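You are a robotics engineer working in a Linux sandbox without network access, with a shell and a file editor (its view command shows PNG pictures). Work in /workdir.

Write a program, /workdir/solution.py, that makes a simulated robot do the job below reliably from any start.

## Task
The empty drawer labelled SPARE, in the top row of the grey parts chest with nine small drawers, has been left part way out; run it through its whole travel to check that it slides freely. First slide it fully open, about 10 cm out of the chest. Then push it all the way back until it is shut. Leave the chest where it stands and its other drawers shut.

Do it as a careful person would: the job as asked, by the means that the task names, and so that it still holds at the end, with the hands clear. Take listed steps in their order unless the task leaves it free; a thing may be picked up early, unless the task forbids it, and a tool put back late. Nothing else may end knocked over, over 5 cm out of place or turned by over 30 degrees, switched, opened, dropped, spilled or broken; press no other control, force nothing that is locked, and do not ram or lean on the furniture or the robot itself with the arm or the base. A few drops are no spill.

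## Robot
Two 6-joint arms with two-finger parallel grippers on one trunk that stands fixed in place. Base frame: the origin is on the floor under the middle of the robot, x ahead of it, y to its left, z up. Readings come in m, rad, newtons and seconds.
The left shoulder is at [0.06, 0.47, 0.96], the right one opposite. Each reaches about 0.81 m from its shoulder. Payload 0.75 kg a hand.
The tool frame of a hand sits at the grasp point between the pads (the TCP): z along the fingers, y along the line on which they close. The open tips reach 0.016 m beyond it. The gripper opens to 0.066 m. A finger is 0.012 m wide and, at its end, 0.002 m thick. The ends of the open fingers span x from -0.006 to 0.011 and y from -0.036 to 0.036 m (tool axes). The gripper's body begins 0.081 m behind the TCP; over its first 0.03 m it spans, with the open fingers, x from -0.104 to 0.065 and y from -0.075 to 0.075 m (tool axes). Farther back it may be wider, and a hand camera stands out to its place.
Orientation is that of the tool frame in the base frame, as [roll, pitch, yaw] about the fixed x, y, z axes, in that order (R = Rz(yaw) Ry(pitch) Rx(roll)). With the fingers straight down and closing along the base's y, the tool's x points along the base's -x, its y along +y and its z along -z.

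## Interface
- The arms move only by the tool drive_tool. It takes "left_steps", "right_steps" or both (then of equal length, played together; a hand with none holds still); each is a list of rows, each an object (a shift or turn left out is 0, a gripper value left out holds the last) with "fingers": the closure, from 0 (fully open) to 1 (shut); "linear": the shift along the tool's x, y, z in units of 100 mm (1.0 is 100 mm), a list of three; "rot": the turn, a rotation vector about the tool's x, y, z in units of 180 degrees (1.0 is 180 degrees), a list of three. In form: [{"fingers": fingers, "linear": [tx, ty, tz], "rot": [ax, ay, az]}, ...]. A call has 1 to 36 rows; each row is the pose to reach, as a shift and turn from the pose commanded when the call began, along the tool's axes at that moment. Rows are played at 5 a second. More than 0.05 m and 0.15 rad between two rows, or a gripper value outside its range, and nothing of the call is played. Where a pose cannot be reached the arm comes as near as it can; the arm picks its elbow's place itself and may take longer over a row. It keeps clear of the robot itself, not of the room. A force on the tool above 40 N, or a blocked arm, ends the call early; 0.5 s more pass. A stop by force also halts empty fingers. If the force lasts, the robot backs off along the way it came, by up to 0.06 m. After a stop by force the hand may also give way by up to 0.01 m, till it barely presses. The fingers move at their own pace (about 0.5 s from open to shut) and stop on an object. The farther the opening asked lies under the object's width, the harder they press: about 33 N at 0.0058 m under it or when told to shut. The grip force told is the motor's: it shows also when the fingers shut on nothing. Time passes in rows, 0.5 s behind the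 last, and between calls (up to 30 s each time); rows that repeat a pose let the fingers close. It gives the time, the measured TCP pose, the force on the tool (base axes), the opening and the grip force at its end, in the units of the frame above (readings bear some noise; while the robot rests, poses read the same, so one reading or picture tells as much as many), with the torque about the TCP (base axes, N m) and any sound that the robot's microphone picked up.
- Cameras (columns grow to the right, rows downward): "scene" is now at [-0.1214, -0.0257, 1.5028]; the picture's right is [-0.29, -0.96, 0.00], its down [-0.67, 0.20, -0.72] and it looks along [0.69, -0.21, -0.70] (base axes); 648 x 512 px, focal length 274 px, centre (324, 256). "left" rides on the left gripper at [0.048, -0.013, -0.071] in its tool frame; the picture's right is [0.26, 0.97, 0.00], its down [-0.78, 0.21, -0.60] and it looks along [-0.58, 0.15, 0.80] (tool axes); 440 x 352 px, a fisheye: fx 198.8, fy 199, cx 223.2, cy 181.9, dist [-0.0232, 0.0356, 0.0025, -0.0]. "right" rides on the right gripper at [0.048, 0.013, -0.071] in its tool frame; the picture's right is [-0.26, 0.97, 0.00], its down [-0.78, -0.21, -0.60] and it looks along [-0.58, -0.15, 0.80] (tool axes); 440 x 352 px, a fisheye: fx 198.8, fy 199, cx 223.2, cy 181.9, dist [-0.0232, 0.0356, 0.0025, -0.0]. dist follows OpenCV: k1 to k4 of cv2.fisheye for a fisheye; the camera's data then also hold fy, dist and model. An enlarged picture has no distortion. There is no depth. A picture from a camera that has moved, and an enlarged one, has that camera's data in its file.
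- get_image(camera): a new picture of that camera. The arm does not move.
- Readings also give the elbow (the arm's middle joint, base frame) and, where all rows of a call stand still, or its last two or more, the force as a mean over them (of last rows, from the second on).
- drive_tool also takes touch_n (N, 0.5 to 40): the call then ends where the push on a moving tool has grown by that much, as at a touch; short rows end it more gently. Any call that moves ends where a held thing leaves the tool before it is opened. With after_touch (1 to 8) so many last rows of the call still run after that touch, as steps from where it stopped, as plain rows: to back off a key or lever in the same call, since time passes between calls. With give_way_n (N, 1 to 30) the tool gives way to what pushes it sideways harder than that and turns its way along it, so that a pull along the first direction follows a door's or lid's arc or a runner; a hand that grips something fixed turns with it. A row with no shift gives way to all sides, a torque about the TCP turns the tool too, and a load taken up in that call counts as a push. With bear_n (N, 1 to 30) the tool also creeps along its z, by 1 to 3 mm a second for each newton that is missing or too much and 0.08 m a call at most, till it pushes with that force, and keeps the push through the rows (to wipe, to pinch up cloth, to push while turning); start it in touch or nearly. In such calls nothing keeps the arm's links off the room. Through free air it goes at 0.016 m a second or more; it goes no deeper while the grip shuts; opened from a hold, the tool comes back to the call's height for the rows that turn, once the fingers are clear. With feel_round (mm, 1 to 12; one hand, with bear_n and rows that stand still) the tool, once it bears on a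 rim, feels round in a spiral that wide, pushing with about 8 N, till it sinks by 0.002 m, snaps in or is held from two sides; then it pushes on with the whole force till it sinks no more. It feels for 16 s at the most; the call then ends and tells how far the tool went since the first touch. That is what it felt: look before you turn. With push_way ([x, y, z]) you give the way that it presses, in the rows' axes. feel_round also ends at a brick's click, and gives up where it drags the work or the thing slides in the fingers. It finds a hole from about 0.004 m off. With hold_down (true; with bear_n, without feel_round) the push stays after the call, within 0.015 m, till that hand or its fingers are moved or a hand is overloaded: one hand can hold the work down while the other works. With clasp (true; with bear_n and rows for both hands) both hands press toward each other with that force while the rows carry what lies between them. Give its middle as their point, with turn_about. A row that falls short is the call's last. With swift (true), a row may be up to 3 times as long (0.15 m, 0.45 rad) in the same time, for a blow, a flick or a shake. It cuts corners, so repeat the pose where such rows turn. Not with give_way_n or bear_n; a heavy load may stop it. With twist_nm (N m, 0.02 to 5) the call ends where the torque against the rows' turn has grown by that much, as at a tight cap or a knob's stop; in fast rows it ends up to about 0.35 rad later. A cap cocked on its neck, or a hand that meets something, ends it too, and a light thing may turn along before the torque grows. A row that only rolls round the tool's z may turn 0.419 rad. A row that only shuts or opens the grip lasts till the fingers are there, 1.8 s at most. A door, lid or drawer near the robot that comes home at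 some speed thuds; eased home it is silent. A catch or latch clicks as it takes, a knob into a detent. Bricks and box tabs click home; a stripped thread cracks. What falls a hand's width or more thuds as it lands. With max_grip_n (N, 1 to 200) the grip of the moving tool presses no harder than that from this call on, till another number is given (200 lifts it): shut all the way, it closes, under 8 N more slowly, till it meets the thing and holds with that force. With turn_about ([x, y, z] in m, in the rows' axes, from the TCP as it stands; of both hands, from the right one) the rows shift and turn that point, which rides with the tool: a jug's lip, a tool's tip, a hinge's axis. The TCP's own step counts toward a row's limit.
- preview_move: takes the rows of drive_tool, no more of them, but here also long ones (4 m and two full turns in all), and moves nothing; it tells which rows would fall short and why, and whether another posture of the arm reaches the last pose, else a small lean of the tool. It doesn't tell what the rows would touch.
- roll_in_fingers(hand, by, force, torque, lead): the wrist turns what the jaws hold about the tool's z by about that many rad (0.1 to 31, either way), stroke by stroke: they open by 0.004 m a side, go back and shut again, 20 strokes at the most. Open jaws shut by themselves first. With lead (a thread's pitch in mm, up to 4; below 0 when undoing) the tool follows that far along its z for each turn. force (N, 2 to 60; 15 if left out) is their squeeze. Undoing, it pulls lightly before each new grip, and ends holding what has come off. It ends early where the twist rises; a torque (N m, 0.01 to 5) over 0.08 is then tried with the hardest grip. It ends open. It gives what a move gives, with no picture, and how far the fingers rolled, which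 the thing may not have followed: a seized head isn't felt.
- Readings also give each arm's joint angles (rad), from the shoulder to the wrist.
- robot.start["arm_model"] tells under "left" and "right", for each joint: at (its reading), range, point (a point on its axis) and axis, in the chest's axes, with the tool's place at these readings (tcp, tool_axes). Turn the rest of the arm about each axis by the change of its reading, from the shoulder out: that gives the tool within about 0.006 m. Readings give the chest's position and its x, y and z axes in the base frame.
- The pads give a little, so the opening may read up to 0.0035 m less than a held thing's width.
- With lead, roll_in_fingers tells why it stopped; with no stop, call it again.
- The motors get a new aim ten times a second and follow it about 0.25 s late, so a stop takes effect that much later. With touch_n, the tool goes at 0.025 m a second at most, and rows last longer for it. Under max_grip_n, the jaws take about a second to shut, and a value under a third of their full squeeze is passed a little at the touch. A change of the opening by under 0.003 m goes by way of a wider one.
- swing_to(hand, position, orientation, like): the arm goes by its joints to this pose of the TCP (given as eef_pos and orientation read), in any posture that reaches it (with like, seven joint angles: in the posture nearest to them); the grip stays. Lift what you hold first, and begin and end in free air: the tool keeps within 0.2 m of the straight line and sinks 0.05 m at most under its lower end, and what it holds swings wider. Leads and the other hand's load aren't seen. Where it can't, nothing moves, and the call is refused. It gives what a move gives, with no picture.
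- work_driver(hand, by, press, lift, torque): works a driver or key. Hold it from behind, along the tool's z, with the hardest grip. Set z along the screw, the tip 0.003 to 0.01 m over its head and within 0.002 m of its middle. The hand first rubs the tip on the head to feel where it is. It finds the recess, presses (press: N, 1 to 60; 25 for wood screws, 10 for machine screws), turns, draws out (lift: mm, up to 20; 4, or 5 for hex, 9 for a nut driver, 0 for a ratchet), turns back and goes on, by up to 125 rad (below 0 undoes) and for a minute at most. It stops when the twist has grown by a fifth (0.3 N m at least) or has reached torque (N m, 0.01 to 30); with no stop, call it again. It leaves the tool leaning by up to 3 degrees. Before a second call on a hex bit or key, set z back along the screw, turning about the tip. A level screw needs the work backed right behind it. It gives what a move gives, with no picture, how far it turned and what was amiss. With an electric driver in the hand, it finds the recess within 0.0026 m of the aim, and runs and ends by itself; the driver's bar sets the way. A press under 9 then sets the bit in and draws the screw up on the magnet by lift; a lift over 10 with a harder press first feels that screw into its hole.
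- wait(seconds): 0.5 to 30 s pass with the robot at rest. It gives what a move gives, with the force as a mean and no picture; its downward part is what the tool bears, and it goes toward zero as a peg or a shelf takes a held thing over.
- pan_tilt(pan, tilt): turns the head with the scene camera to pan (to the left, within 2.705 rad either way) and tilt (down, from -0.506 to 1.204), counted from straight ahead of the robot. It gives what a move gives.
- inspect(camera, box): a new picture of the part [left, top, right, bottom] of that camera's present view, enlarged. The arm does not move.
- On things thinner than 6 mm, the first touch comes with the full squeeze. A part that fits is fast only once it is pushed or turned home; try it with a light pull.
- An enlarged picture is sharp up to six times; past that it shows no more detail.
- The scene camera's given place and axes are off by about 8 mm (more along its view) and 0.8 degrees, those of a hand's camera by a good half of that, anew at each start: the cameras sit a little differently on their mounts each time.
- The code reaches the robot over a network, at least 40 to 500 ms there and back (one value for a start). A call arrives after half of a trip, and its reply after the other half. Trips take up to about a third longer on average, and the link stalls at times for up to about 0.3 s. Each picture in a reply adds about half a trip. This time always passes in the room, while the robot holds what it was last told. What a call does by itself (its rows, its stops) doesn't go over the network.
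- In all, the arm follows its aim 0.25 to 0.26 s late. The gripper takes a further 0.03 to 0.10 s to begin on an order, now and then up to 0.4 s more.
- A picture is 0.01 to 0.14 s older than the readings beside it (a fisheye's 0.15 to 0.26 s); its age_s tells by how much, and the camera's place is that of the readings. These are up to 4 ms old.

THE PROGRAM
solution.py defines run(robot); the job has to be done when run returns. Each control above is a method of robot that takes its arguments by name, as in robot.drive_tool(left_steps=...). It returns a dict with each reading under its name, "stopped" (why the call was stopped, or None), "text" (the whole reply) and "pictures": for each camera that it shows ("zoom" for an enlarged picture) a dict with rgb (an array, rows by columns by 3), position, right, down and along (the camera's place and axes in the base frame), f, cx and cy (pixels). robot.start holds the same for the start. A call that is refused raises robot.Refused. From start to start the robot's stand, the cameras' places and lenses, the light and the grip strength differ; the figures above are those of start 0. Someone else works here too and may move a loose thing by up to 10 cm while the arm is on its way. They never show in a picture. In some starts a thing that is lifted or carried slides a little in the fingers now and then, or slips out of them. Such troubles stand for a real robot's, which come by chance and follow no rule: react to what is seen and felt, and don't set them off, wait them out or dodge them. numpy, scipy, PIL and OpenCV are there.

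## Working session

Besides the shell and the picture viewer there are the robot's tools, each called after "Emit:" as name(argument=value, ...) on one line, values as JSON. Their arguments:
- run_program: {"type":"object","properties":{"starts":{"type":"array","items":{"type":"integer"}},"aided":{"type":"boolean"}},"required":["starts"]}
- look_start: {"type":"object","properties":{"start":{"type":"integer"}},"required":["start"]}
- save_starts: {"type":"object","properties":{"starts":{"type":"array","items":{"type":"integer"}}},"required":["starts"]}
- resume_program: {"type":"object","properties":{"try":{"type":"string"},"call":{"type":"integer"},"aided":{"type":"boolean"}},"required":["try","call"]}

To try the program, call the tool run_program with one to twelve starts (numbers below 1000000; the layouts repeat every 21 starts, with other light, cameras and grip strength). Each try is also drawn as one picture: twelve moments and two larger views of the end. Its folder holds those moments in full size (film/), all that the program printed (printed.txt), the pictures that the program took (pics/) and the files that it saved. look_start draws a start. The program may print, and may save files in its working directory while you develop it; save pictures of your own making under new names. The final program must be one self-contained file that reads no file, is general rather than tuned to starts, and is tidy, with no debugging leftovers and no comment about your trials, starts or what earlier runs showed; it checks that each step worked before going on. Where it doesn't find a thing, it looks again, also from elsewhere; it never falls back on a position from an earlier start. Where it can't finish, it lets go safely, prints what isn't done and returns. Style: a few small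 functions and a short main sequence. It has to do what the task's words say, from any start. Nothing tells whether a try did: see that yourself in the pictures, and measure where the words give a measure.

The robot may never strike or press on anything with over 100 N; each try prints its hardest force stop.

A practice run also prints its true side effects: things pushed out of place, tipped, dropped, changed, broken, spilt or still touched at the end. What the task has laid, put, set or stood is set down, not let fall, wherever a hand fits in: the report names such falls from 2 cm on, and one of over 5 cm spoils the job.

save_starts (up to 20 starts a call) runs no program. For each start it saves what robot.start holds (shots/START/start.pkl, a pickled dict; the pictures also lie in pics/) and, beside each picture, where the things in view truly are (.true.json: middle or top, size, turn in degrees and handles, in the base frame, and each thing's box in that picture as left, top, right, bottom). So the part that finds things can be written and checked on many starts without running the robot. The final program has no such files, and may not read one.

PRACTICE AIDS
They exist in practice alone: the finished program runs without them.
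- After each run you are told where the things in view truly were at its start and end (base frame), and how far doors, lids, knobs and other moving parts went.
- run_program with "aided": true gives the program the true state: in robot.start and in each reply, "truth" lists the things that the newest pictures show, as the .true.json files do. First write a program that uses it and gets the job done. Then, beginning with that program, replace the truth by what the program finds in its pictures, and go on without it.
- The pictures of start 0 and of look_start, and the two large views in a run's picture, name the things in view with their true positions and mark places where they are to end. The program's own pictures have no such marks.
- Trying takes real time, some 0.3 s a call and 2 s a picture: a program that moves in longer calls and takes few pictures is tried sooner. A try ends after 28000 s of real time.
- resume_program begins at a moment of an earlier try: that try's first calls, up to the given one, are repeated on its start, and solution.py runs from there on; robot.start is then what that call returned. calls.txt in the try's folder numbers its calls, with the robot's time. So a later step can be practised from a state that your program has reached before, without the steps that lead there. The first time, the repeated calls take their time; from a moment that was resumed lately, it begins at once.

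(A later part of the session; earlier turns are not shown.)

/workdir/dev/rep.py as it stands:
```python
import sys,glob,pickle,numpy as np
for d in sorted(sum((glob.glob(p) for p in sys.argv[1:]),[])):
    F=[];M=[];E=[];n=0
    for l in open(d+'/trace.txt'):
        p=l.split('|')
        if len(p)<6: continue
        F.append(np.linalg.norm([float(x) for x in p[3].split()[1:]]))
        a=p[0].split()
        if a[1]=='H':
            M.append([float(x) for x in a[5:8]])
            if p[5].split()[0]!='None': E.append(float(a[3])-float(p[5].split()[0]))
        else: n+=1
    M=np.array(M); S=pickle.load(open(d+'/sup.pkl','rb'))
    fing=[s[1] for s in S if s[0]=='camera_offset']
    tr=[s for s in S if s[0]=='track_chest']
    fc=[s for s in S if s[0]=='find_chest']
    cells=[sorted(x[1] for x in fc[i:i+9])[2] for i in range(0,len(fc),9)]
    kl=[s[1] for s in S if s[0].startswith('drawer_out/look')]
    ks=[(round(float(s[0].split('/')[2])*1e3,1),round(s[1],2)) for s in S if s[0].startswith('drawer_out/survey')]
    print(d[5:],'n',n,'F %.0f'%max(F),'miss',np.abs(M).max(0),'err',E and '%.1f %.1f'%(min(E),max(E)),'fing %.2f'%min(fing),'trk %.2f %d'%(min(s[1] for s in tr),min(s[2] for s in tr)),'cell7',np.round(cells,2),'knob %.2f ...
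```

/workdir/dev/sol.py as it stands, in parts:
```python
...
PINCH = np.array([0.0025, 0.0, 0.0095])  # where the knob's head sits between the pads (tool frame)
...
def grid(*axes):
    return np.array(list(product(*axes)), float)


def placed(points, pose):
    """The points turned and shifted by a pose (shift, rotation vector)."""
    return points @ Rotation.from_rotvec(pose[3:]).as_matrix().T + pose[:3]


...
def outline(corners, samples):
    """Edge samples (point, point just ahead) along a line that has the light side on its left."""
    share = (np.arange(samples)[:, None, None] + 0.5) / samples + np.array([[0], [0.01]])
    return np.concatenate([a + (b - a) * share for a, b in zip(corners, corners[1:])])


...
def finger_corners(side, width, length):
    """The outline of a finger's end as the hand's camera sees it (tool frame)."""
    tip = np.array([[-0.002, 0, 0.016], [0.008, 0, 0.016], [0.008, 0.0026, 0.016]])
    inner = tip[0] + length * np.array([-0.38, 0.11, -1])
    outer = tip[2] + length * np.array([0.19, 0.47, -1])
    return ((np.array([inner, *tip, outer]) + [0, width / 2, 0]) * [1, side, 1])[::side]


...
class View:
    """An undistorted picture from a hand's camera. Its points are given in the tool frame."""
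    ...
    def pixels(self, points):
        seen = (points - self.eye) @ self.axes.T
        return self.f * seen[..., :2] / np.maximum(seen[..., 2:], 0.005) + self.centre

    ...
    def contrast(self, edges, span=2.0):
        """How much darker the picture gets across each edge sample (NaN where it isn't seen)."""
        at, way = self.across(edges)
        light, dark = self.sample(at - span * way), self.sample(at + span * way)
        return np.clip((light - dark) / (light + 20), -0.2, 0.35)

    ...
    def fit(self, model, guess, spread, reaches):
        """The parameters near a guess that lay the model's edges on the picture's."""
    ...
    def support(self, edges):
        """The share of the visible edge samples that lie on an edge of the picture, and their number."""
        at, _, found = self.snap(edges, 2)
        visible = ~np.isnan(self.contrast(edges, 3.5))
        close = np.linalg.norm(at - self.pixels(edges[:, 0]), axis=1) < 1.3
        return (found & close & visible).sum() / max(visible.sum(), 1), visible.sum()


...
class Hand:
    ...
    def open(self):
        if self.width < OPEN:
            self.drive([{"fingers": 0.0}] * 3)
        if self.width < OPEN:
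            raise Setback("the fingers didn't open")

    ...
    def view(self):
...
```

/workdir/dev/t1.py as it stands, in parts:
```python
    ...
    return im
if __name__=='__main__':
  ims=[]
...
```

Emit:
run_program(starts=[17,22,23,25,26,27,28,29,30,31,32,33], aided=true)

```text
start 17: the program ran to its end; ended at 90 s after 72 calls; force stops 0; side effects: none; picture: runs/010_start17/film.png
truly, at the start (base frame, m): spare drawer middle [0.59, -0.005, 0.913], slid to 0.035 (shut 0.0, open 0.105); diodes drawer middle [0.625, -0.005, 0.857], slid to 0.0 (shut 0.0, open 0.105); cells drawer middle [0.625, 0.09, 0.913], slid to 0.0 (shut 0.0, open 0.105); capacitors drawer middle [0.625, 0.185, 0.913], slid to 0.0 (shut 0.0, open 0.105); resistors drawer middle [0.625, 0.09, 0.857], slid to 0.0 (shut 0.0, open 0.105); fuses drawer middle [0.625, 0.185, 0.857], slid to 0.0 (shut 0.0, open 0.105); sleeves drawer middle [0.625, -0.005, 0.801], slid to -0.0 (shut 0.0, open 0.105)
truly, at the end (base frame, m): spare drawer middle [0.625, -0.006, 0.913], slid to -0.0 (shut 0.0, open 0.105); cells drawer middle [0.625, 0.089, 0.913], slid to 0.0 (shut 0.0, open 0.105); capacitors drawer middle [0.625, 0.185, 0.913], slid to 0.0 (shut 0.0, open 0.105); resistors drawer middle [0.625, 0.089, 0.857], slid to 0.0 (shut 0.0, open 0.105); fuses drawer middle [0.625, 0.185, 0.857], slid to 0.0 (shut 0.0, open 0.105); parts chest middle [0.63, 0.089, 0.866], turned -90.0 degrees; diodes drawer middle [0.625, -0.006, 0.857], slid to 0.0 (shut 0.0, open 0.105); nuts drawer middle [0.625, 0.089, 0.801], slid to 0.0 (shut 0.0, open 0.105); screws drawer middle [0.625, 0.185, 0.801], slid to 0.0 (shut 0.0, open 0.105); sleeves drawer middle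 [0.625, -0.006, 0.801], slid to 0.0 (shut 0.0, open 0.105)
truly, parts that move: spare drawer slides from 0 (shut) to 105 (open) mm: 35 at the start, -0 to 105 on the way, -0 at the end; diodes drawer slides from 0 (shut) to 105 (open) mm: 0 at the start, 0 to 0 on the way, 0 at the end; cells drawer slides from 0 (shut) to 105 (open) mm: 0 at the start, 0 to 0 on the way, 0 at the end; capacitors drawer slides from 0 (shut) to 105 (open) mm: 0 at the start, 0 to 0 on the way, 0 at the end; resistors drawer slides from 0 (shut) to 105 (open) mm: 0 at the start, 0 to 0 on the way, 0 at the end; fuses drawer slides from 0 (shut) to 105 (open) mm: 0 at the start, 0 to 0 on the way, 0 at the end; sleeves drawer slides from 0 (shut) to 105 (open) mm: -0 at the start, -0 to -0 on the way, 0 at the end; nuts drawer slides from 0 (shut) to 105 (open) mm: 0 at the start, 0 to 0 on the way, 0 at the end
The drawer is at its stop, 104 mm out.
Done: the drawer was slid fully open and is shut again.

start 22: the program ran to its end; ended at 100 s after 75 calls; force stops 0; side effects: none; picture: runs/010_start22/film.png
truly, at the start (base frame, m): spare drawer middle [0.59, 0.045, 0.913], slid to 0.035 (shut 0.0, open 0.105); cells drawer middle [0.625, 0.14, 0.913], slid to 0.0 (shut 0.0, open 0.105); capacitors drawer middle [0.625, 0.235, 0.913], slid to 0.0 (shut 0.0, open 0.105); resistors drawer middle [0.625, 0.14, 0.857], slid to 0.0 (shut 0.0, open 0.105); fuses drawer middle [0.625, 0.235, 0.857], slid to 0.0 (shut 0.0, open 0.105); parts chest middle [0.63, 0.14, 0.866], turned -90.0 degrees; diodes drawer middle [0.625, 0.045, 0.857], slid to 0.0 (shut 0.0, open 0.105); nuts drawer middle [0.625, 0.14, 0.801], slid to 0.0 (shut 0.0, open 0.105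); screws drawer middle [0.625, 0.235, 0.801], slid to 0.0 (shut 0.0, open 0.105); sleeves drawer middle [0.625, 0.045, 0.801], slid to -0.0 (shut 0.0, open 0.105)
truly, at the end (base frame, m): spare drawer middle [0.631, 0.043, 0.913], slid to -0.0 (shut 0.0, open 0.105); cells drawer middle [0.628, 0.138, 0.913], slid to 0.0 (shut 0.0, open 0.105); resistors drawer middle [0.628, 0.138, 0.857], slid to 0.0 (shut 0.0, open 0.105); capacitors drawer middle [0.626, 0.234, 0.913], slid to 0.0 (shut 0.0, open 0.105); diodes drawer middle [0.63, 0.043, 0.857], slid to 0.0001 (shut 0.0, open 0.105); parts chest middle [0.633, 0.139, 0.866], turned -89.0 degrees; fuses drawer middle [0.626, 0.234, 0.857], slid to 0.0 (shut 0.0, open 0.105); nuts drawer middle [0.628, 0.138, 0.801], slid to 0.0 (shut 0.0, open 0.105); sleeves drawer middle [0.631, 0.043, 0.801], slid to 0.0 (shut 0.0, open 0.105); screws drawer middle [0.626, 0.234, 0.801], slid to 0.0 (shut 0.0, open 0.105)
truly, parts that move: spare drawer slides from 0 (shut) to 105 (open) mm: 35 at the start, -0 to 105 on the way, -0 at the end; cells drawer slides from 0 (shut) to 105 (open) mm: 0 at the start, 0 to 0 on the way, 0 at the end; capacitors drawer slides from 0 (shut) to 105 (open) mm: 0 at the start, 0 to 0 on the way, 0 at the end; resistors drawer slides from 0 (shut) to 105 (open) mm: 0 at the start, 0 to 0 on the way, 0 at the end; fuses drawer slides from 0 (shut) to 105 (open) mm: 0 at the start, 0 to 0 on the way, 0 at the end; diodes drawer slides from 0 (shut) to 105 (open) mm: 0 at the start, 0 to 0.1 on the way, 0.1 at the end; nuts drawer slides from 0 (shut) to 105 (open) mm: 0 at the start, 0 to 0 on the way, 0 at the end; screws drawer slides from 0 (shut) to 105 (open) mm: 0 at the start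, 0 to 0 on the way, 0 at the end
The drawer is at its stop, 108 mm out.
Setback: the drawer sticks 4 mm out.
Done: the drawer was slid fully open and is shut again.

start 23: the program ran to its end; ended at 88 s after 70 calls; force stops 0; side effects: none; picture: runs/010_start23/film.png
truly, at the start (base frame, m): spare drawer middle [0.59, -0.005, 0.913], slid to 0.035 (shut 0.0, open 0.105); capacitors drawer middle [0.625, 0.185, 0.913], slid to 0.0 (shut 0.0, open 0.105); cells drawer middle [0.625, 0.09, 0.913], slid to 0.0 (shut 0.0, open 0.105); fuses drawer middle [0.625, 0.185, 0.857], slid to 0.0 (shut 0.0, open 0.105); resistors drawer middle [0.625, 0.09, 0.857], slid to 0.0 (shut 0.0, open 0.105); parts chest middle [0.63, 0.09, 0.866], turned -90.0 degrees; screws drawer middle [0.625, 0.185, 0.801], slid to 0.0 (shut 0.0, open 0.105); diodes drawer middle [0.625, -0.005, 0.857], slid to 0.0 (shut 0.0, open 0.105); nuts drawer middle [0.625, 0.09, 0.801], slid to 0.0 (shut 0.0, open 0.105); sleeves drawer middle [0.625, -0.005, 0.801], slid to -0.0 (shut 0.0, open 0.105)
truly, at the end (base frame, m): spare drawer middle [0.625, -0.005, 0.913], slid to -0.0 (shut 0.0, open 0.105); cells drawer middle [0.625, 0.09, 0.913], slid to 0.0 (shut 0.0, open 0.105); capacitors drawer middle [0.625, 0.185, 0.913], slid to 0.0 (shut 0.0, open 0.105); resistors drawer middle [0.625, 0.09, 0.857], slid to 0.0 (shut 0.0, open 0.105); parts chest middle [0.63, 0.09, 0.866], turned -90.0 degrees; diodes drawer middle [0.625, -0.005, 0.857], slid to 0.0 (shut 0.0, open 0.105); fuses drawer middle [0.625, 0.185, 0.857], slid to 0.0 (shut 0.0, open 0.105); nuts drawer middle [0.625, 0.09, 0.801], slid to 0.0 (shut 0.0, open 0.105); sleeves drawer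 middle [0.625, -0.005, 0.801], slid to 0.0 (shut 0.0, open 0.105); screws drawer middle [0.625, 0.185, 0.801], slid to 0.0 (shut 0.0, open 0.105)
truly, parts that move: spare drawer slides from 0 (shut) to 105 (open) mm: 35 at the start, -0 to 105 on the way, -0 at the end; capacitors drawer slides from 0 (shut) to 105 (open) mm: 0 at the start, 0 to 0 on the way, 0 at the end; cells drawer slides from 0 (shut) to 105 (open) mm: 0 at the start, 0 to 0 on the way, 0 at the end; fuses drawer slides from 0 (shut) to 105 (open) mm: 0 at the start, 0 to 0 on the way, 0 at the end; resistors drawer slides from 0 (shut) to 105 (open) mm: 0 at the start, 0 to 0 on the way, 0 at the end; screws drawer slides from 0 (shut) to 105 (open) mm: 0 at the start, 0 to 0 on the way, 0 at the end; diodes drawer slides from 0 (shut) to 105 (open) mm: 0 at the start, 0 to 0 on the way, 0 at the end; nuts drawer slides from 0 (shut) to 105 (open) mm: 0 at the start, 0 to 0 on the way, 0 at the end
The drawer is at its stop, 105 mm out.
Done: the drawer was slid fully open and is shut again.

start 25: the program ran to its end; ended at 100 s after 72 calls; force stops 0; side effects: none; picture: runs/010_start25/film.png
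truly, at the start (base frame, m): spare drawer middle [0.59, 0.045, 0.913], slid to 0.035 (shut 0.0, open 0.105); cells drawer middle [0.625, 0.14, 0.913], slid to 0.0 (shut 0.0, open 0.105); diodes drawer middle [0.625, 0.045, 0.857], slid to 0.0 (shut 0.0, open 0.105); capacitors drawer middle [0.625, 0.235, 0.913], slid to 0.0 (shut 0.0, open 0.105); resistors drawer middle [0.625, 0.14, 0.857], slid to 0.0 (shut 0.0, open 0.105); parts chest middle [0.63, 0.14, 0.866], turned -90.0 degrees; fuses drawer middle [0.625, 0.235, 0.857], slid to 0.0 (shut 0.0, open 0.105); sleeves drawer middle [0.625, 0.045, 0.801], slid to -0.0 (shut 0.0, open 0.105); nuts drawer middle [0.625, 0.14, 0.801], slid to 0.0 (shut 0.0, open 0.105); screws drawer middle [0.625, 0.235, 0.801], slid to 0.0 (shut 0.0, open 0.105)
truly, at the end (base frame, m): spare drawer middle [0.627, 0.043, 0.913], slid to -0.0 (shut 0.0, open 0.105); cells drawer middle [0.626, 0.139, 0.913], slid to 0.0 (shut 0.0, open 0.105); resistors drawer middle [0.626, 0.139, 0.857], slid to 0.0 (shut 0.0, open 0.105); capacitors drawer middle [0.625, 0.234, 0.913], slid to 0.0 (shut 0.0, open 0.105); diodes drawer middle [0.627, 0.043, 0.857], slid to 0.0 (shut 0.0, open 0.105); parts chest middle [0.631, 0.139, 0.866], turned -89.0 degrees; fuses drawer middle [0.625, 0.234, 0.857], slid to 0.0 (shut 0.0, open 0.105); nuts drawer middle [0.626, 0.139, 0.801], slid to 0.0 (shut 0.0, open 0.105); sleeves drawer middle [0.627, 0.043, 0.801], slid to 0.0 (shut 0.0, open 0.105); screws drawer middle [0.625, 0.234, 0.801], slid to 0.0 (shut 0.0, open 0.105)
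truly, parts that move: spare drawer slides from 0 (shut) to 105 (open) mm: 35 at the start, -0 to 105 on the way, -0 at the end; cells drawer slides from 0 (shut) to 105 (open) mm: 0 at the start, 0 to 0 on the way, 0 at the end; diodes drawer slides from 0 (shut) to 105 (open) mm: 0 at the start, 0 to 0 on the way, 0 at the end; capacitors drawer slides from 0 (shut) to 105 (open) mm: 0 at the start, 0 to 0 on the way, 0 at the end; resistors drawer slides from 0 (shut) to 105 (open) mm: 0 at the start, 0 to 0 on the way, 0 at the end; fuses drawer slides from 0 (shut) to 105 (open) mm: 0 at the start, 0 to 0 on the way, 0 at the end; sleeves drawer slides from 0 (shut) to 105 (open) mm: -0 at the start, -0 to -0 on the way, 0 at the end; nuts drawer slides from 0 (shut) to 105 (open) mm: 0 at the start, 0 to 0 on the way, 0 at the end
The drawer is at its stop, 105 mm out.
Done: the drawer was slid fully open and is shut again.

start 26: the program ran to its end; ended at 84 s after 72 calls; force stops 0; side effects: none; picture: runs/010_start26/film.png
truly, at the start (base frame, m): spare drawer middle [0.59, -0.005, 0.913], slid to 0.035 (shut 0.0, open 0.105); capacitors drawer middle [0.625, 0.185, 0.913], slid to 0.0 (shut 0.0, open 0.105); cells drawer middle [0.625, 0.09, 0.913], slid to 0.0 (shut 0.0, open 0.105); fuses drawer middle [0.625, 0.185, 0.857], slid to 0.0 (shut 0.0, open 0.105); resistors drawer middle [0.625, 0.09, 0.857], slid to 0.0 (shut 0.0, open 0.105); parts chest middle [0.63, 0.09, 0.866], turned -90.0 degrees; diodes drawer middle [0.625, -0.005, 0.857], slid to 0.0 (shut 0.0, open 0.105); screws drawer middle [0.625, 0.185, 0.801], slid to 0.0 (shut 0.0, open 0.105); nuts drawer middle [0.625, 0.09, 0.801], slid to 0.0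 (shut 0.0, open 0.105); sleeves drawer middle [0.625, -0.005, 0.801], slid to -0.0 (shut 0.0, open 0.105)
truly, at the end (base frame, m): spare drawer middle [0.625, -0.006, 0.913], slid to -0.0 (shut 0.0, open 0.105); cells drawer middle [0.625, 0.089, 0.913], slid to 0.0 (shut 0.0, open 0.105); capacitors drawer middle [0.625, 0.185, 0.913], slid to 0.0 (shut 0.0, open 0.105); resistors drawer middle [0.625, 0.089, 0.857], slid to 0.0 (shut 0.0, open 0.105); fuses drawer middle [0.625, 0.185, 0.857], slid to 0.0 (shut 0.0, open 0.105); parts chest middle [0.63, 0.089, 0.866], turned -90.0 degrees; diodes drawer middle [0.625, -0.006, 0.857], slid to 0.0 (shut 0.0, open 0.105); nuts drawer middle [0.625, 0.089, 0.801], slid to 0.0 (shut 0.0, open 0.105); screws drawer middle [0.625, 0.185, 0.801], slid to 0.0 (shut 0.0, open 0.105); sleeves drawer middle [0.625, -0.006, 0.801], slid to 0.0 (shut 0.0, open 0.105)
truly, parts that move: spare drawer slides from 0 (shut) to 105 (open) mm: 35 at the start, -0 to 105 on the way, -0 at the end; capacitors drawer slides from 0 (shut) to 105 (open) mm: 0 at the start, 0 to 0 on the way, 0 at the end; cells drawer slides from 0 (shut) to 105 (open) mm: 0 at the start, 0 to 0 on the way, 0 at the end; fuses drawer slides from 0 (shut) to 105 (open) mm: 0 at the start, 0 to 0 on the way, 0 at the end; resistors drawer slides from 0 (shut) to 105 (open) mm: 0 at the start, 0 to 0 on the way, 0 at the end; diodes drawer slides from 0 (shut) to 105 (open) mm: 0 at the start, 0 to 0 on the way, 0 at the end; screws drawer slides from 0 (shut) to 105 (open) mm: 0 at the start, 0 to 0 on the way, 0 at the end; nuts drawer slides from 0 (shut) to 105 (open) mm: 0 at the start, 0 to 0 on the way, 0 at the end
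The drawer is at its stop, 104 mm out.
Done: the drawer was slid fully open and is shut again.

start 27: the program ran to its end; ended at 113 s after 70 calls; force stops 0; side effects: none; picture: runs/010_start27/film.png
truly, at the start (base frame, m): spare drawer middle [0.54, -0.005, 0.913], slid to 0.035 (shut 0.0, open 0.105); capacitors drawer middle [0.575, 0.185, 0.913], slid to 0.0 (shut 0.0, open 0.105); diodes drawer middle [0.575, -0.005, 0.857], slid to 0.0 (shut 0.0, open 0.105); cells drawer middle [0.575, 0.09, 0.913], slid to 0.0 (shut 0.0, open 0.105); sleeves drawer middle [0.575, -0.005, 0.801], slid to -0.0 (shut 0.0, open 0.105); fuses drawer middle [0.575, 0.185, 0.857], slid to 0.0 (shut 0.0, open 0.105); resistors drawer middle [0.575, 0.09, 0.857], slid to 0.0 (shut 0.0, open 0.105); parts chest middle [0.58, 0.09, 0.866], turned -90.0 degrees; screws drawer middle [0.575, 0.185, 0.801], slid to 0.0 (shut 0.0, open 0.105); nuts drawer middle [0.575, 0.09, 0.801], slid to 0.0 (shut 0.0, open 0.105)
truly, at the end (base frame, m): spare drawer middle [0.576, -0.006, 0.913], slid to -0.0 (shut 0.0, open 0.105); cells drawer middle [0.575, 0.089, 0.913], slid to 0.0 (shut 0.0, open 0.105); capacitors drawer middle [0.575, 0.184, 0.913], slid to 0.0 (shut 0.0, open 0.105); resistors drawer middle [0.575, 0.089, 0.857], slid to 0.0 (shut 0.0, open 0.105); parts chest middle [0.58, 0.089, 0.866], turned -90.0 degrees; fuses drawer middle [0.575, 0.184, 0.857], slid to 0.0 (shut 0.0, open 0.105); diodes drawer middle [0.576, -0.006, 0.857], slid to 0.0 (shut 0.0, open 0.105); nuts drawer middle [0.575, 0.089, 0.801], slid to 0.0 (shut 0.0, open 0.105); screws drawer middle [0.575, 0.184, 0.801], slid to 0.0 (shut 0.0, open 0.105);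 sleeves drawer middle [0.576, -0.006, 0.801], slid to 0.0 (shut 0.0, open 0.105)
truly, parts that move: spare drawer slides from 0 (shut) to 105 (open) mm: 35 at the start, -0 to 105 on the way, -0 at the end; capacitors drawer slides from 0 (shut) to 105 (open) mm: 0 at the start, 0 to 0 on the way, 0 at the end; diodes drawer slides from 0 (shut) to 105 (open) mm: 0 at the start, 0 to 0 on the way, 0 at the end; cells drawer slides from 0 (shut) to 105 (open) mm: 0 at the start, 0 to 0 on the way, 0 at the end; sleeves drawer slides from 0 (shut) to 105 (open) mm: -0 at the start, -0 to -0 on the way, 0 at the end; fuses drawer slides from 0 (shut) to 105 (open) mm: 0 at the start, 0 to 0 on the way, 0 at the end; resistors drawer slides from 0 (shut) to 105 (open) mm: 0 at the start, 0 to 0 on the way, 0 at the end; screws drawer slides from 0 (shut) to 105 (open) mm: 0 at the start, 0 to 0 on the way, 0 at the end
The drawer is at its stop, 105 mm out.
Done: the drawer was slid fully open and is shut again.

start 28: the program ran to its end; ended at 89 s after 70 calls; force stops 0; side effects: none; picture: runs/010_start28/film.png
truly, at the start (base frame, m): spare drawer middle [0.59, 0.045, 0.913], slid to 0.035 (shut 0.0, open 0.105); capacitors drawer middle [0.625, 0.235, 0.913], slid to 0.0 (shut 0.0, open 0.105); cells drawer middle [0.625, 0.14, 0.913], slid to 0.0 (shut 0.0, open 0.105); fuses drawer middle [0.625, 0.235, 0.857], slid to 0.0 (shut 0.0, open 0.105); resistors drawer middle [0.625, 0.14, 0.857], slid to 0.0 (shut 0.0, open 0.105); parts chest middle [0.63, 0.14, 0.866], turned -90.0 degrees; screws drawer middle [0.625, 0.235, 0.801], slid to 0.0 (shut 0.0, open 0.105); diodes drawer middle [0.625, 0.045, 0.857], slid to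 0.0 (shut 0.0, open 0.105); nuts drawer middle [0.625, 0.14, 0.801], slid to 0.0 (shut 0.0, open 0.105); sleeves drawer middle [0.625, 0.045, 0.801], slid to -0.0 (shut 0.0, open 0.105)
truly, at the end (base frame, m): spare drawer middle [0.625, 0.044, 0.913], slid to -0.0 (shut 0.0, open 0.105); cells drawer middle [0.625, 0.14, 0.913], slid to 0.0 (shut 0.0, open 0.105); resistors drawer middle [0.625, 0.14, 0.857], slid to 0.0 (shut 0.0, open 0.105); capacitors drawer middle [0.625, 0.235, 0.913], slid to 0.0 (shut 0.0, open 0.105); diodes drawer middle [0.625, 0.044, 0.857], slid to 0.0 (shut 0.0, open 0.105); parts chest middle [0.63, 0.14, 0.866], turned -90.0 degrees; fuses drawer middle [0.625, 0.235, 0.857], slid to 0.0 (shut 0.0, open 0.105); nuts drawer middle [0.625, 0.14, 0.801], slid to 0.0 (shut 0.0, open 0.105); sleeves drawer middle [0.625, 0.044, 0.801], slid to 0.0 (shut 0.0, open 0.105); screws drawer middle [0.625, 0.235, 0.801], slid to 0.0 (shut 0.0, open 0.105)
truly, parts that move: spare drawer slides from 0 (shut) to 105 (open) mm: 35 at the start, -0 to 105 on the way, -0 at the end; capacitors drawer slides from 0 (shut) to 105 (open) mm: 0 at the start, 0 to 0 on the way, 0 at the end; cells drawer slides from 0 (shut) to 105 (open) mm: 0 at the start, 0 to 0 on the way, 0 at the end; fuses drawer slides from 0 (shut) to 105 (open) mm: 0 at the start, 0 to 0 on the way, 0 at the end; resistors drawer slides from 0 (shut) to 105 (open) mm: 0 at the start, 0 to 0 on the way, 0 at the end; screws drawer slides from 0 (shut) to 105 (open) mm: 0 at the start, 0 to 0 on the way, 0 at the end; diodes drawer slides from 0 (shut) to 105 (open) mm: 0 at the start, 0 to 0 on the way, 0 at the end; nuts drawer slides from 0 (shut) to 105 (open) mm: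 0 at the start, 0 to 0 on the way, 0 at the end
The drawer is at its stop, 104 mm out.
Done: the drawer was slid fully open and is shut again.

start 29: the program ran to its end; ended at 95 s after 75 calls; force stops 0; side effects: none; picture: runs/010_start29/film.png
truly, at the start (base frame, m): spare drawer middle [0.59, -0.005, 0.913], slid to 0.035 (shut 0.0, open 0.105); capacitors drawer middle [0.625, 0.185, 0.913], slid to 0.0 (shut 0.0, open 0.105); cells drawer middle [0.625, 0.09, 0.913], slid to 0.0 (shut 0.0, open 0.105); fuses drawer middle [0.625, 0.185, 0.857], slid to 0.0 (shut 0.0, open 0.105); resistors drawer middle [0.625, 0.09, 0.857], slid to 0.0 (shut 0.0, open 0.105); parts chest middle [0.63, 0.09, 0.866], turned -90.0 degrees; screws drawer middle [0.625, 0.185, 0.801], slid to 0.0 (shut 0.0, open 0.105); diodes drawer middle [0.625, -0.005, 0.857], slid to 0.0 (shut 0.0, open 0.105); nuts drawer middle [0.625, 0.09, 0.801], slid to 0.0 (shut 0.0, open 0.105); sleeves drawer middle [0.625, -0.005, 0.801], slid to -0.0 (shut 0.0, open 0.105)
truly, at the end (base frame, m): spare drawer middle [0.629, -0.007, 0.913], slid to -0.0 (shut 0.0, open 0.105); cells drawer middle [0.627, 0.088, 0.913], slid to 0.0 (shut 0.0, open 0.105); capacitors drawer middle [0.626, 0.184, 0.913], slid to 0.0 (shut 0.0, open 0.105); resistors drawer middle [0.627, 0.088, 0.857], slid to 0.0 (shut 0.0, open 0.105); fuses drawer middle [0.626, 0.184, 0.857], slid to 0.0 (shut 0.0, open 0.105); parts chest middle [0.632, 0.088, 0.866], turned -89.0 degrees; diodes drawer middle [0.629, -0.007, 0.857], slid to 0.0 (shut 0.0, open 0.105); nuts drawer middle [0.627, 0.088, 0.801], slid to 0.0 (shut 0.0, open 0.105); screws drawer middle [0.626, 0.184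, 0.801], slid to 0.0 (shut 0.0, open 0.105); sleeves drawer middle [0.629, -0.007, 0.801], slid to 0.0 (shut 0.0, open 0.105)
truly, parts that move: spare drawer slides from 0 (shut) to 105 (open) mm: 35 at the start, -0 to 105 on the way, -0 at the end; capacitors drawer slides from 0 (shut) to 105 (open) mm: 0 at the start, 0 to 0 on the way, 0 at the end; cells drawer slides from 0 (shut) to 105 (open) mm: 0 at the start, 0 to 0 on the way, 0 at the end; fuses drawer slides from 0 (shut) to 105 (open) mm: 0 at the start, 0 to 0 on the way, 0 at the end; resistors drawer slides from 0 (shut) to 105 (open) mm: 0 at the start, 0 to 0 on the way, 0 at the end; screws drawer slides from 0 (shut) to 105 (open) mm: 0 at the start, 0 to 0 on the way, 0 at the end; diodes drawer slides from 0 (shut) to 105 (open) mm: 0 at the start, 0 to 0 on the way, 0 at the end; nuts drawer slides from 0 (shut) to 105 (open) mm: 0 at the start, 0 to 0 on the way, 0 at the end
The drawer is at its stop, 109 mm out.
Setback: the drawer sticks 5 mm out.
Done: the drawer was slid fully open and is shut again.

start 30: the program ran to its end; ended at 97 s after 72 calls; force stops 0; side effects: none; picture: runs/010_start30/film.png
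truly, at the start (base frame, m): spare drawer middle [0.54, -0.005, 0.913], slid to 0.035 (shut 0.0, open 0.105); cells drawer middle [0.575, 0.09, 0.913], slid to 0.0 (shut 0.0, open 0.105); capacitors drawer middle [0.575, 0.185, 0.913], slid to 0.0 (shut 0.0, open 0.105); resistors drawer middle [0.575, 0.09, 0.857], slid to 0.0 (shut 0.0, open 0.105); fuses drawer middle [0.575, 0.185, 0.857], slid to 0.0 (shut 0.0, open 0.105); parts chest middle [0.58, 0.09, 0.866], turned -90.0 degrees; diodes drawer middle [0.575, -0.005, 0.857], slid to 0.0 (shut 0.0, open 0.105); nuts drawer middle [0.575, 0.09, 0.801], slid to 0.0 (shut 0.0, open 0.105); screws drawer middle [0.575, 0.185, 0.801], slid to 0.0 (shut 0.0, open 0.105); sleeves drawer middle [0.575, -0.005, 0.801], slid to -0.0 (shut 0.0, open 0.105); right bench drawer middle [0.581, 0.125, 0.666], slid to 0.0 (shut 0.0, open 0.3)
truly, at the end (base frame, m): spare drawer middle [0.575, -0.006, 0.913], slid to -0.0 (shut 0.0, open 0.105); cells drawer middle [0.575, 0.089, 0.913], slid to 0.0 (shut 0.0, open 0.105); capacitors drawer middle [0.574, 0.184, 0.913], slid to 0.0001 (shut 0.0, open 0.105); resistors drawer middle [0.575, 0.089, 0.857], slid to 0.0 (shut 0.0, open 0.105); fuses drawer middle [0.575, 0.184, 0.857], slid to 0.0 (shut 0.0, open 0.105); parts chest middle [0.58, 0.089, 0.866], turned -90.0 degrees; diodes drawer middle [0.575, -0.006, 0.857], slid to 0.0 (shut 0.0, open 0.105); nuts drawer middle [0.575, 0.089, 0.801], slid to 0.0 (shut 0.0, open 0.105); screws drawer middle [0.575, 0.184, 0.801], slid to 0.0 (shut 0.0, open 0.105); sleeves drawer middle [0.575, -0.006, 0.801], slid to 0.0 (shut 0.0, open 0.105)
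truly, parts that move: spare drawer slides from 0 (shut) to 105 (open) mm: 35 at the start, -0 to 105 on the way, -0 at the end; cells drawer slides from 0 (shut) to 105 (open) mm: 0 at the start, 0 to 0 on the way, 0 at the end; capacitors drawer slides from 0 (shut) to 105 (open) mm: 0 at the start, 0 to 0.1 on the way, 0.1 at the end; resistors drawer slides from 0 (shut) to 105 (open) mm: 0 at the start, 0 to 0 on the way, 0 at the end; fuses drawer slides from 0 (shut) to 105 (open) mm: 0 at the start, 0 to 0 on the way, 0 at the end; diodes drawer slides from 0 (shut) to 105 (open) mm: 0 at the start, 0 to 0 on the way, 0 at the end; nuts drawer slides from 0 (shut) to 105 (open) mm: 0 at the start, 0 to 0 on the way, 0 at the end; screws drawer slides from 0 (shut) to 105 (open) mm: 0 at the start, 0 to 0 on the way, 0 at the end
The drawer is at its stop, 104 mm out.
Done: the drawer was slid fully open and is shut again.

start 31: the program ran to its end; ended at 106 s after 72 calls; force stops 0; side effects: none; picture: runs/010_start31/film.png
truly, at the start (base frame, m): spare drawer middle [0.59, 0.045, 0.913], slid to 0.035 (shut 0.0, open 0.105); cells drawer middle [0.625, 0.14, 0.913], slid to 0.0 (shut 0.0, open 0.105); capacitors drawer middle [0.625, 0.235, 0.913], slid to 0.0 (shut 0.0, open 0.105); resistors drawer middle [0.625, 0.14, 0.857], slid to 0.0 (shut 0.0, open 0.105); parts chest middle [0.63, 0.14, 0.866], turned -90.0 degrees; fuses drawer middle [0.625, 0.235, 0.857], slid to 0.0 (shut 0.0, open 0.105); diodes drawer middle [0.625, 0.045, 0.857], slid to 0.0 (shut 0.0, open 0.105); nuts drawer middle [0.625, 0.14, 0.801], slid to 0.0 (shut 0.0, open 0.105); sleeves drawer middle [0.625, 0.045, 0.801], slid to -0.0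 (shut 0.0, open 0.105); screws drawer middle [0.625, 0.235, 0.801], slid to 0.0 (shut 0.0, open 0.105)
truly, at the end (base frame, m): spare drawer middle [0.625, 0.044, 0.913], slid to -0.0 (shut 0.0, open 0.105); cells drawer middle [0.625, 0.14, 0.913], slid to 0.0 (shut 0.0, open 0.105); resistors drawer middle [0.625, 0.14, 0.857], slid to 0.0 (shut 0.0, open 0.105); diodes drawer middle [0.625, 0.044, 0.857], slid to 0.0 (shut 0.0, open 0.105); capacitors drawer middle [0.625, 0.235, 0.913], slid to 0.0 (shut 0.0, open 0.105); parts chest middle [0.63, 0.14, 0.866], turned -90.0 degrees; fuses drawer middle [0.625, 0.235, 0.857], slid to 0.0 (shut 0.0, open 0.105); nuts drawer middle [0.625, 0.14, 0.801], slid to 0.0 (shut 0.0, open 0.105); sleeves drawer middle [0.625, 0.044, 0.801], slid to 0.0 (shut 0.0, open 0.105); screws drawer middle [0.625, 0.235, 0.801], slid to 0.0 (shut 0.0, open 0.105)
truly, parts that move: spare drawer slides from 0 (shut) to 105 (open) mm: 35 at the start, -0 to 105 on the way, -0 at the end; cells drawer slides from 0 (shut) to 105 (open) mm: 0 at the start, 0 to 0 on the way, 0 at the end; capacitors drawer slides from 0 (shut) to 105 (open) mm: 0 at the start, 0 to 0 on the way, 0 at the end; resistors drawer slides from 0 (shut) to 105 (open) mm: 0 at the start, 0 to 0 on the way, 0 at the end; fuses drawer slides from 0 (shut) to 105 (open) mm: 0 at the start, 0 to 0 on the way, 0 at the end; diodes drawer slides from 0 (shut) to 105 (open) mm: 0 at the start, 0 to 0 on the way, 0 at the end; nuts drawer slides from 0 (shut) to 105 (open) mm: 0 at the start, 0 to 0 on the way, 0 at the end; sleeves drawer slides from 0 (shut) to 105 (open) mm: -0 at the start, -0 to -0 on the way, 0 at the end
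The drawer is at its stop, 105 mm out.
Done: the drawer was slid fully open and is shut again.

start 32: the program ran to its end; ended at 86 s after 69 calls; force stops 0; side effects: none; picture: runs/010_start32/film.png
truly, at the start (base frame, m): spare drawer middle [0.59, -0.005, 0.913], slid to 0.035 (shut 0.0, open 0.105); diodes drawer middle [0.625, -0.005, 0.857], slid to 0.0 (shut 0.0, open 0.105); cells drawer middle [0.625, 0.09, 0.913], slid to 0.0 (shut 0.0, open 0.105); sleeves drawer middle [0.625, -0.005, 0.801], slid to -0.0 (shut 0.0, open 0.105); resistors drawer middle [0.625, 0.09, 0.857], slid to 0.0 (shut 0.0, open 0.105); parts chest middle [0.63, 0.09, 0.866], turned -90.0 degrees; capacitors drawer middle [0.625, 0.185, 0.913], slid to 0.0 (shut 0.0, open 0.105); nuts drawer middle [0.625, 0.09, 0.801], slid to 0.0 (shut 0.0, open 0.105); fuses drawer middle [0.625, 0.185, 0.857], slid to 0.0 (shut 0.0, open 0.105)
truly, at the end (base frame, m): spare drawer middle [0.626, -0.006, 0.913], slid to -0.0 (shut 0.0, open 0.105); cells drawer middle [0.625, 0.089, 0.913], slid to 0.0 (shut 0.0, open 0.105); capacitors drawer middle [0.625, 0.185, 0.913], slid to 0.0 (shut 0.0, open 0.105); resistors drawer middle [0.625, 0.089, 0.857], slid to 0.0 (shut 0.0, open 0.105); parts chest middle [0.63, 0.089, 0.866], turned -90.0 degrees; fuses drawer middle [0.625, 0.185, 0.857], slid to 0.0 (shut 0.0, open 0.105); diodes drawer middle [0.626, -0.006, 0.857], slid to 0.0 (shut 0.0, open 0.105); nuts drawer middle [0.625, 0.089, 0.801], slid to 0.0 (shut 0.0, open 0.105); screws drawer middle [0.625, 0.185, 0.801], slid to 0.0 (shut 0.0, open 0.105); sleeves drawer middle [0.626, -0.006, 0.801], slid to 0.0 (shut 0.0, open 0.105)
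truly, parts that move: spare drawer slides from 0 (shut) to 105 (open) mm: 35 at the start, -0 to 105 on the way, -0 at the end; diodes drawer slides from 0 (shut) to 105 (open) mm: 0 at the start, 0 to 0 on the way, 0 at the end; cells drawer slides from 0 (shut) to 105 (open) mm: 0 at the start, 0 to 0 on the way, 0 at the end; sleeves drawer slides from 0 (shut) to 105 (open) mm: -0 at the start, -0 to -0 on the way, 0 at the end; resistors drawer slides from 0 (shut) to 105 (open) mm: 0 at the start, 0 to 0 on the way, 0 at the end; capacitors drawer slides from 0 (shut) to 105 (open) mm: 0 at the start, 0 to 0 on the way, 0 at the end; nuts drawer slides from 0 (shut) to 105 (open) mm: 0 at the start, 0 to 0 on the way, 0 at the end; fuses drawer slides from 0 (shut) to 105 (open) mm: 0 at the start, 0 to 0 on the way, 0 at the end
The drawer is at its stop, 106 mm out.
Setback: the chest isn't where it was.
Done: the drawer was slid fully open and is shut again.

start 33: the program ran to its end; ended at 91 s after 72 calls; force stops 0; side effects: none; picture: runs/010_start33/film.png
truly, at the start (base frame, m): spare drawer middle [0.59, 0.045, 0.913], slid to 0.035 (shut 0.0, open 0.105); cells drawer middle [0.625, 0.14, 0.913], slid to 0.0 (shut 0.0, open 0.105); capacitors drawer middle [0.625, 0.235, 0.913], slid to 0.0 (shut 0.0, open 0.105); resistors drawer middle [0.625, 0.14, 0.857], slid to 0.0 (shut 0.0, open 0.105); parts chest middle [0.63, 0.14, 0.866], turned -90.0 degrees; fuses drawer middle [0.625, 0.235, 0.857], slid to 0.0 (shut 0.0, open 0.105); diodes drawer middle [0.625, 0.045, 0.857], slid to 0.0 (shut 0.0, open 0.105); nuts drawer middle [0.625, 0.14, 0.801], slid to 0.0 (shut 0.0, open 0.105); screws drawer middle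 [0.625, 0.235, 0.801], slid to 0.0 (shut 0.0, open 0.105); sleeves drawer middle [0.625, 0.045, 0.801], slid to -0.0 (shut 0.0, open 0.105)
truly, at the end (base frame, m): spare drawer middle [0.626, 0.044, 0.913], slid to -0.0 (shut 0.0, open 0.105); cells drawer middle [0.625, 0.139, 0.913], slid to 0.0 (shut 0.0, open 0.105); resistors drawer middle [0.625, 0.139, 0.857], slid to 0.0 (shut 0.0, open 0.105); diodes drawer middle [0.626, 0.044, 0.857], slid to 0.0 (shut 0.0, open 0.105); capacitors drawer middle [0.625, 0.234, 0.913], slid to 0.0 (shut 0.0, open 0.105); parts chest middle [0.63, 0.139, 0.866], turned -90.0 degrees; fuses drawer middle [0.625, 0.234, 0.857], slid to 0.0 (shut 0.0, open 0.105); nuts drawer middle [0.625, 0.139, 0.801], slid to 0.0 (shut 0.0, open 0.105); sleeves drawer middle [0.626, 0.044, 0.801], slid to 0.0 (shut 0.0, open 0.105); screws drawer middle [0.625, 0.234, 0.801], slid to 0.0 (shut 0.0, open 0.105)
truly, parts that move: spare drawer slides from 0 (shut) to 105 (open) mm: 35 at the start, -0 to 105 on the way, -0 at the end; cells drawer slides from 0 (shut) to 105 (open) mm: 0 at the start, 0 to 0 on the way, 0 at the end; capacitors drawer slides from 0 (shut) to 105 (open) mm: 0 at the start, 0 to 0 on the way, 0 at the end; resistors drawer slides from 0 (shut) to 105 (open) mm: 0 at the start, 0 to 0 on the way, 0 at the end; fuses drawer slides from 0 (shut) to 105 (open) mm: 0 at the start, 0 to 0 on the way, 0 at the end; diodes drawer slides from 0 (shut) to 105 (open) mm: 0 at the start, 0 to 0 on the way, 0 at the end; nuts drawer slides from 0 (shut) to 105 (open) mm: 0 at the start, 0 to 0 on the way, 0 at the end; screws drawer slides from 0 (shut) to 105 (open) mm: 0 at the start, 0 to 0 on the way, 0 at the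 end
The drawer is at its stop, 106 mm out.
Done: the drawer was slid fully open and is shut again.
```

```bash
cd /workdir && python3 dev/rep.py 'runs/010_*'
```

```text
010_start17 n 8 F 30 miss [0.8 0.7 0.8] err -1.4 -0.3 fing 0.99 trk 0.86 124 cell7 [0.88 0.93] knob 0.86 [(35.1, 1.0), (0.0, 1.0)]
010_start22 n 8 F 28 miss [1.  4.3 1.6] err 2.5 4.3 fing 0.88 trk 0.85 86 cell7 [0.83 0.93] knob 0.71 [(35.4, 0.79), (-0.2, 0.93)]
010_start23 n 8 F 31 miss [0.  0.5 1.2] err -0.7 0.5 fing 0.99 trk 0.90 115 cell7 [0.95 0.98] knob 0.93 [(34.9, 0.93), (-0.4, 0.93)]
010_start25 n 8 F 24 miss [0.3 0.9 1.3] err -1.2 0.5 fing 0.99 trk 0.89 83 cell7 [0.9  0.98] knob 1.00 [(35.4, 0.93), (0.1, 1.0)]
010_start26 n 8 F 29 miss [0.4 0.5 2.3] err -2.0 -0.7 fing 0.99 trk 0.85 108 cell7 [0.95 0.98] knob 0.93 [(34.6, 0.93), (-0.4, 0.93)]
010_start27 n 8 F 27 miss [0.1 0.5 0.6] err -1.3 0.6 fing 0.99 trk 0.86 91 cell7 [0.88 0.93] knob 0.86 [(35.1, 0.79), (-0.4, 0.79)]
010_start28 n 8 F 22 miss [0.7 0.8 2. ] err -1.2 -0.5 fing 0.99 trk 0.87 108 cell7 [0.95 0.95] knob 1.00 [(35.1, 0.79), (-0.2, 1.0)]
010_start29 n 8 F 27 miss [0.3 3.5 0.6] err 3.9 5.9 fing 0.91 trk 0.77 114 cell7 [0.86 0.95] knob 0.79 [(35.6, 1.0), (0.6, 1.0)]
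010_start30 n 8 F 25 miss [0.5 0.3 1.4] err -1.1 1.5 fing 0.99 trk 0.90 88 cell7 [0.86 0.93] knob 1.00 [(34.8, 0.93), (-0.2, 0.93)]
010_start31 n 8 F 22 miss [0.2 0.3 0.9] err -0.2 0.9 fing 0.99 trk 0.83 104 cell7 [0.93 0.98] knob 0.86 [(35.8, 1.0), (0.2, 1.0)]
010_start32 n 8 F 31 miss [1.5 0.4 0.9] err -0.7 1.1 fing 0.99 trk 0.41 80 cell7 [0.81 0.88] knob 0.71 [(35.2, 0.86), (-0.4, 0.86)]
010_start33 n 8 F 26 miss [0.9 0.7 1.5] err -0.1 1.8 fing 0.98 trk 0.85 100 cell7 [0.93 0.98] knob 0.86 [(35.7, 0.93), (0.2, 1.0)]
```

```bash
cd /workdir && cat > dev/fing.py <<'E'
import sys,pickle,numpy as np,cv2
sys.path.insert(0,'dev'); import sol
from PIL import Image
def draw(view,rgb,edges,col):
    px=view.pixels(edges[:,0])
    for p in px: cv2.circle(rgb,(int(round((p[0]+.5)*2)),int(round((p[1]+.5)*2))),1,col,-1)
ims=[]
for r in sys.argv[1:]:
    L=pickle.load(open(f'runs/{r}/log.pkl','rb'))
    pic,tr,pos,turn,w,off=L[0]
    v=sol.View(pic,pos,turn); print(r,off*1e3,w)
    edges = np.concatenate([sol.outline([a, b], int(np.linalg.norm(b - a) / 0.0012)) for corners in (sol.finger_corners(side, w, 0.035) for side in (-1, 1)) for a, b in zip(corners, corners[1:])])
    rgb=cv2.resize(pic['rgb'],None,fx=2,fy=2,interpolation=cv2.INTER_CUBIC).copy()
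    v.eye+=off; draw(v,rgb,edges,(255,0,0))
    ims.append(rgb[::-1,::-1][:620])
Image.fromarray(np.hstack(ims)).save('dev/o.png')
E
python3 dev/fing.py 010_start22 010_start29; cut -c1-150 runs/010_start32/trace.txt | tail -5
```

```text
010_start22 [-3.08102442  1.12074427  7.06325331] 0.066
010_start29 [5.58570616 3.08411816 0.02325798] 0.066
 70.3 H out  21.0 miss   -1.5    0.4    0.4 | p  524.7    5.3  920.2 | lag    5.0    2.1   -2.2 | F  -13.8   19.8    4.0 | w 12.9 | 20.4 ([0.629, 0.09
 72.5 H out   2.4 miss   -1.5    0.1    0.1 | p  542.8    5.5  919.9 | lag    1.9    2.1   -2.2 | F  -15.5   23.5    2.9 | w 12.9 | 2.1 ([0.629, 0.09,
 74.5 H out   0.8 miss   -1.5    0.2    0.2 | p  544.9    5.4  919.7 | lag    1.9    1.4   -2.3 | F  -15.8   24.3    3.8 | w 12.9 | -0.0 ([0.629, 0.09
 76.0 H out   0.5 miss   -1.5    0.0    0.2 | p  545.4    5.0  919.6 | lag    3.4    1.7   -2.4 | F  -19.1   24.7    3.2 | w 12.9 | -0.0 ([0.63, 0.09,
 77.6 H out   0.5 miss   -1.5    0.0    0.2 | p  546.6    4.3  919.4 | lag    4.2    2.1   -2.3 | F  -18.8   23.3    5.1 | w 12.9 | -0.0 ([0.63, 0.09,
```

View /workdir/dev/o.png

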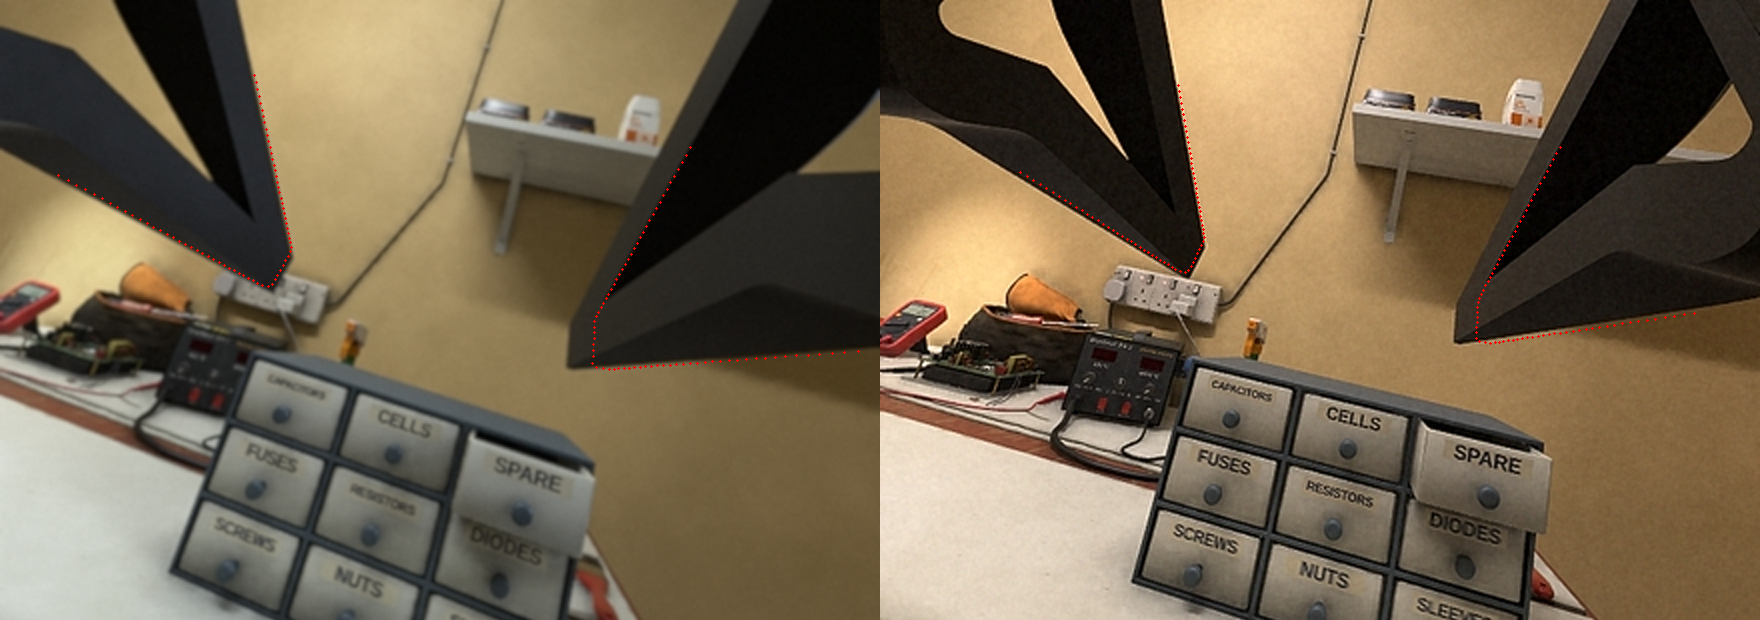

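```bash
cd /workdir && nproc && cat > dev/fing2.py <<'E'
import os
os.environ['OMP_NUM_THREADS']='1'; os.environ['OPENBLAS_NUM_THREADS']='1'
import sys,pickle,glob,numpy as np,cv2,copy,time
sys.path.insert(0,'dev'); import sol
from sol import *
from multiprocessing import Pool
def edges_of(width):
    return np.concatenate([outline([a, b], int(np.linalg.norm(b - a) / 0.0012)) for corners in (finger_corners(side, width, 0.035) for side in (-1, 1)) for a, b in zip(corners, corners[1:])])
def variant(view,width,floor,span,K):
    view=copy.copy(view)
    if floor: view.grey=np.maximum(view.grey,floor*np.median(view.grey))
    edges=edges_of(width)
    across = np.arange(-0.012, 0.0121, 0.001)
    shifts = grid(across, across, np.arange(-0.024, 0.025, 0.003)) @ view.axes
    sc=np.nansum(view.contrast(edges[::2] + shifts[:, None, None],span),axis=-1)
    poses=[view.fit(lambda pose: placed(edges, pose), np.r_[shifts[i],0,0,0], 0.005, (5, 3, 2, 2)) for i in np.argsort(-sc)[:K]]
    pose=max(poses,key=lambda p:view.support(placed(edges,p))[0])
    return np.r_[(PINCH-placed(PINCH,pose))*1e3,view.support(placed(edges,pose))[0]]
V=[(0,2,1),(0.5,2,1),(0.5,3.5,1),(0,3.5,6),(0.5,3.5,6),(0.7,3.5,1)]
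def job(d):
    L=pickle.load(open(d,'rb')); R=[]
    L=[l for l in L if len(l)==6 and l[4]>0.06]
    if '009_start15' in d or '009_start21' in d: L=L[1:]
    for pic,tr,pos,turn,w,off in L[:4]+L[-1:]:
        v=View(pic,pos,turn); R.append([variant(v,w,*x) for x in V])
    return d,np.array(R)
if __name__=='__main__':
    res=Pool(os.cpu_count()).map(job,sorted(glob.glob('runs/00[789]*/log.pkl')+glob.glob('runs/01*/log.pkl')))
    bad=np.zeros(len(V),int); n=0; sup=[]; dev=[]
    for d,R in res:
        ref=np.median(R[:,:,:3].reshape(-1,3),axis=0); e=np.linalg.norm(R[:,:,:3]-ref,axis=2)
        bad+=(e>1.5).sum(0); n+=len(R); sup.append(R[:,:,3]); dev.append(e)
        if (e>1.5).any(): print(d,ref.round(1),e.max(0).round(1))
    print(n,bad,np.concatenate(sup).min(0).round(2),np.median(np.concatenate(dev),axis=0).round(2),np.concatenate(dev).max(0).round(1))
E
time python3 dev/fing2.py
```

```text
2
runs/008_start10/log.pkl [ 1.3 -1.6  1.3] [0.7 0.9 0.9 0.7 0.9 1.8]
runs/009_start18/log.pkl [ 4.9 -4.2 -5.6] [0.6 0.5 0.5 0.6 0.5 1.6]
runs/009_start20/log.pkl [-2.1 -3.6  1.9] [0.4 0.5 0.6 0.4 0.6 6.1]
runs/009_start24/log.pkl [ 0.3 -6.2 -7.4] [0.6 0.5 0.5 0.5 0.5 2.5]
runs/010_start22/log.pkl [-0.6 -2.4 -0.6] [8.8 0.5 0.5 0.4 0.5 1. ]
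runs/010_start27/log.pkl [ 1.6 -3.5  3.8] [0.8 0.9 3.7 0.8 0.9 4. ]
runs/010_start29/log.pkl [ 8.7  0.4 -8. ] [9.  0.5 0.5 0.7 0.5 0.7]
130 [2 0 1 0 0 7] [0.87 0.75 0.75 0.87 0.75 0.56] [0.42 0.26 0.26 0.42 0.26 0.61] [9.  0.9 3.7 1.1 0.9 6.1]
real	4m53.385s
user	6m3.365s
sys	2m24.585s
```

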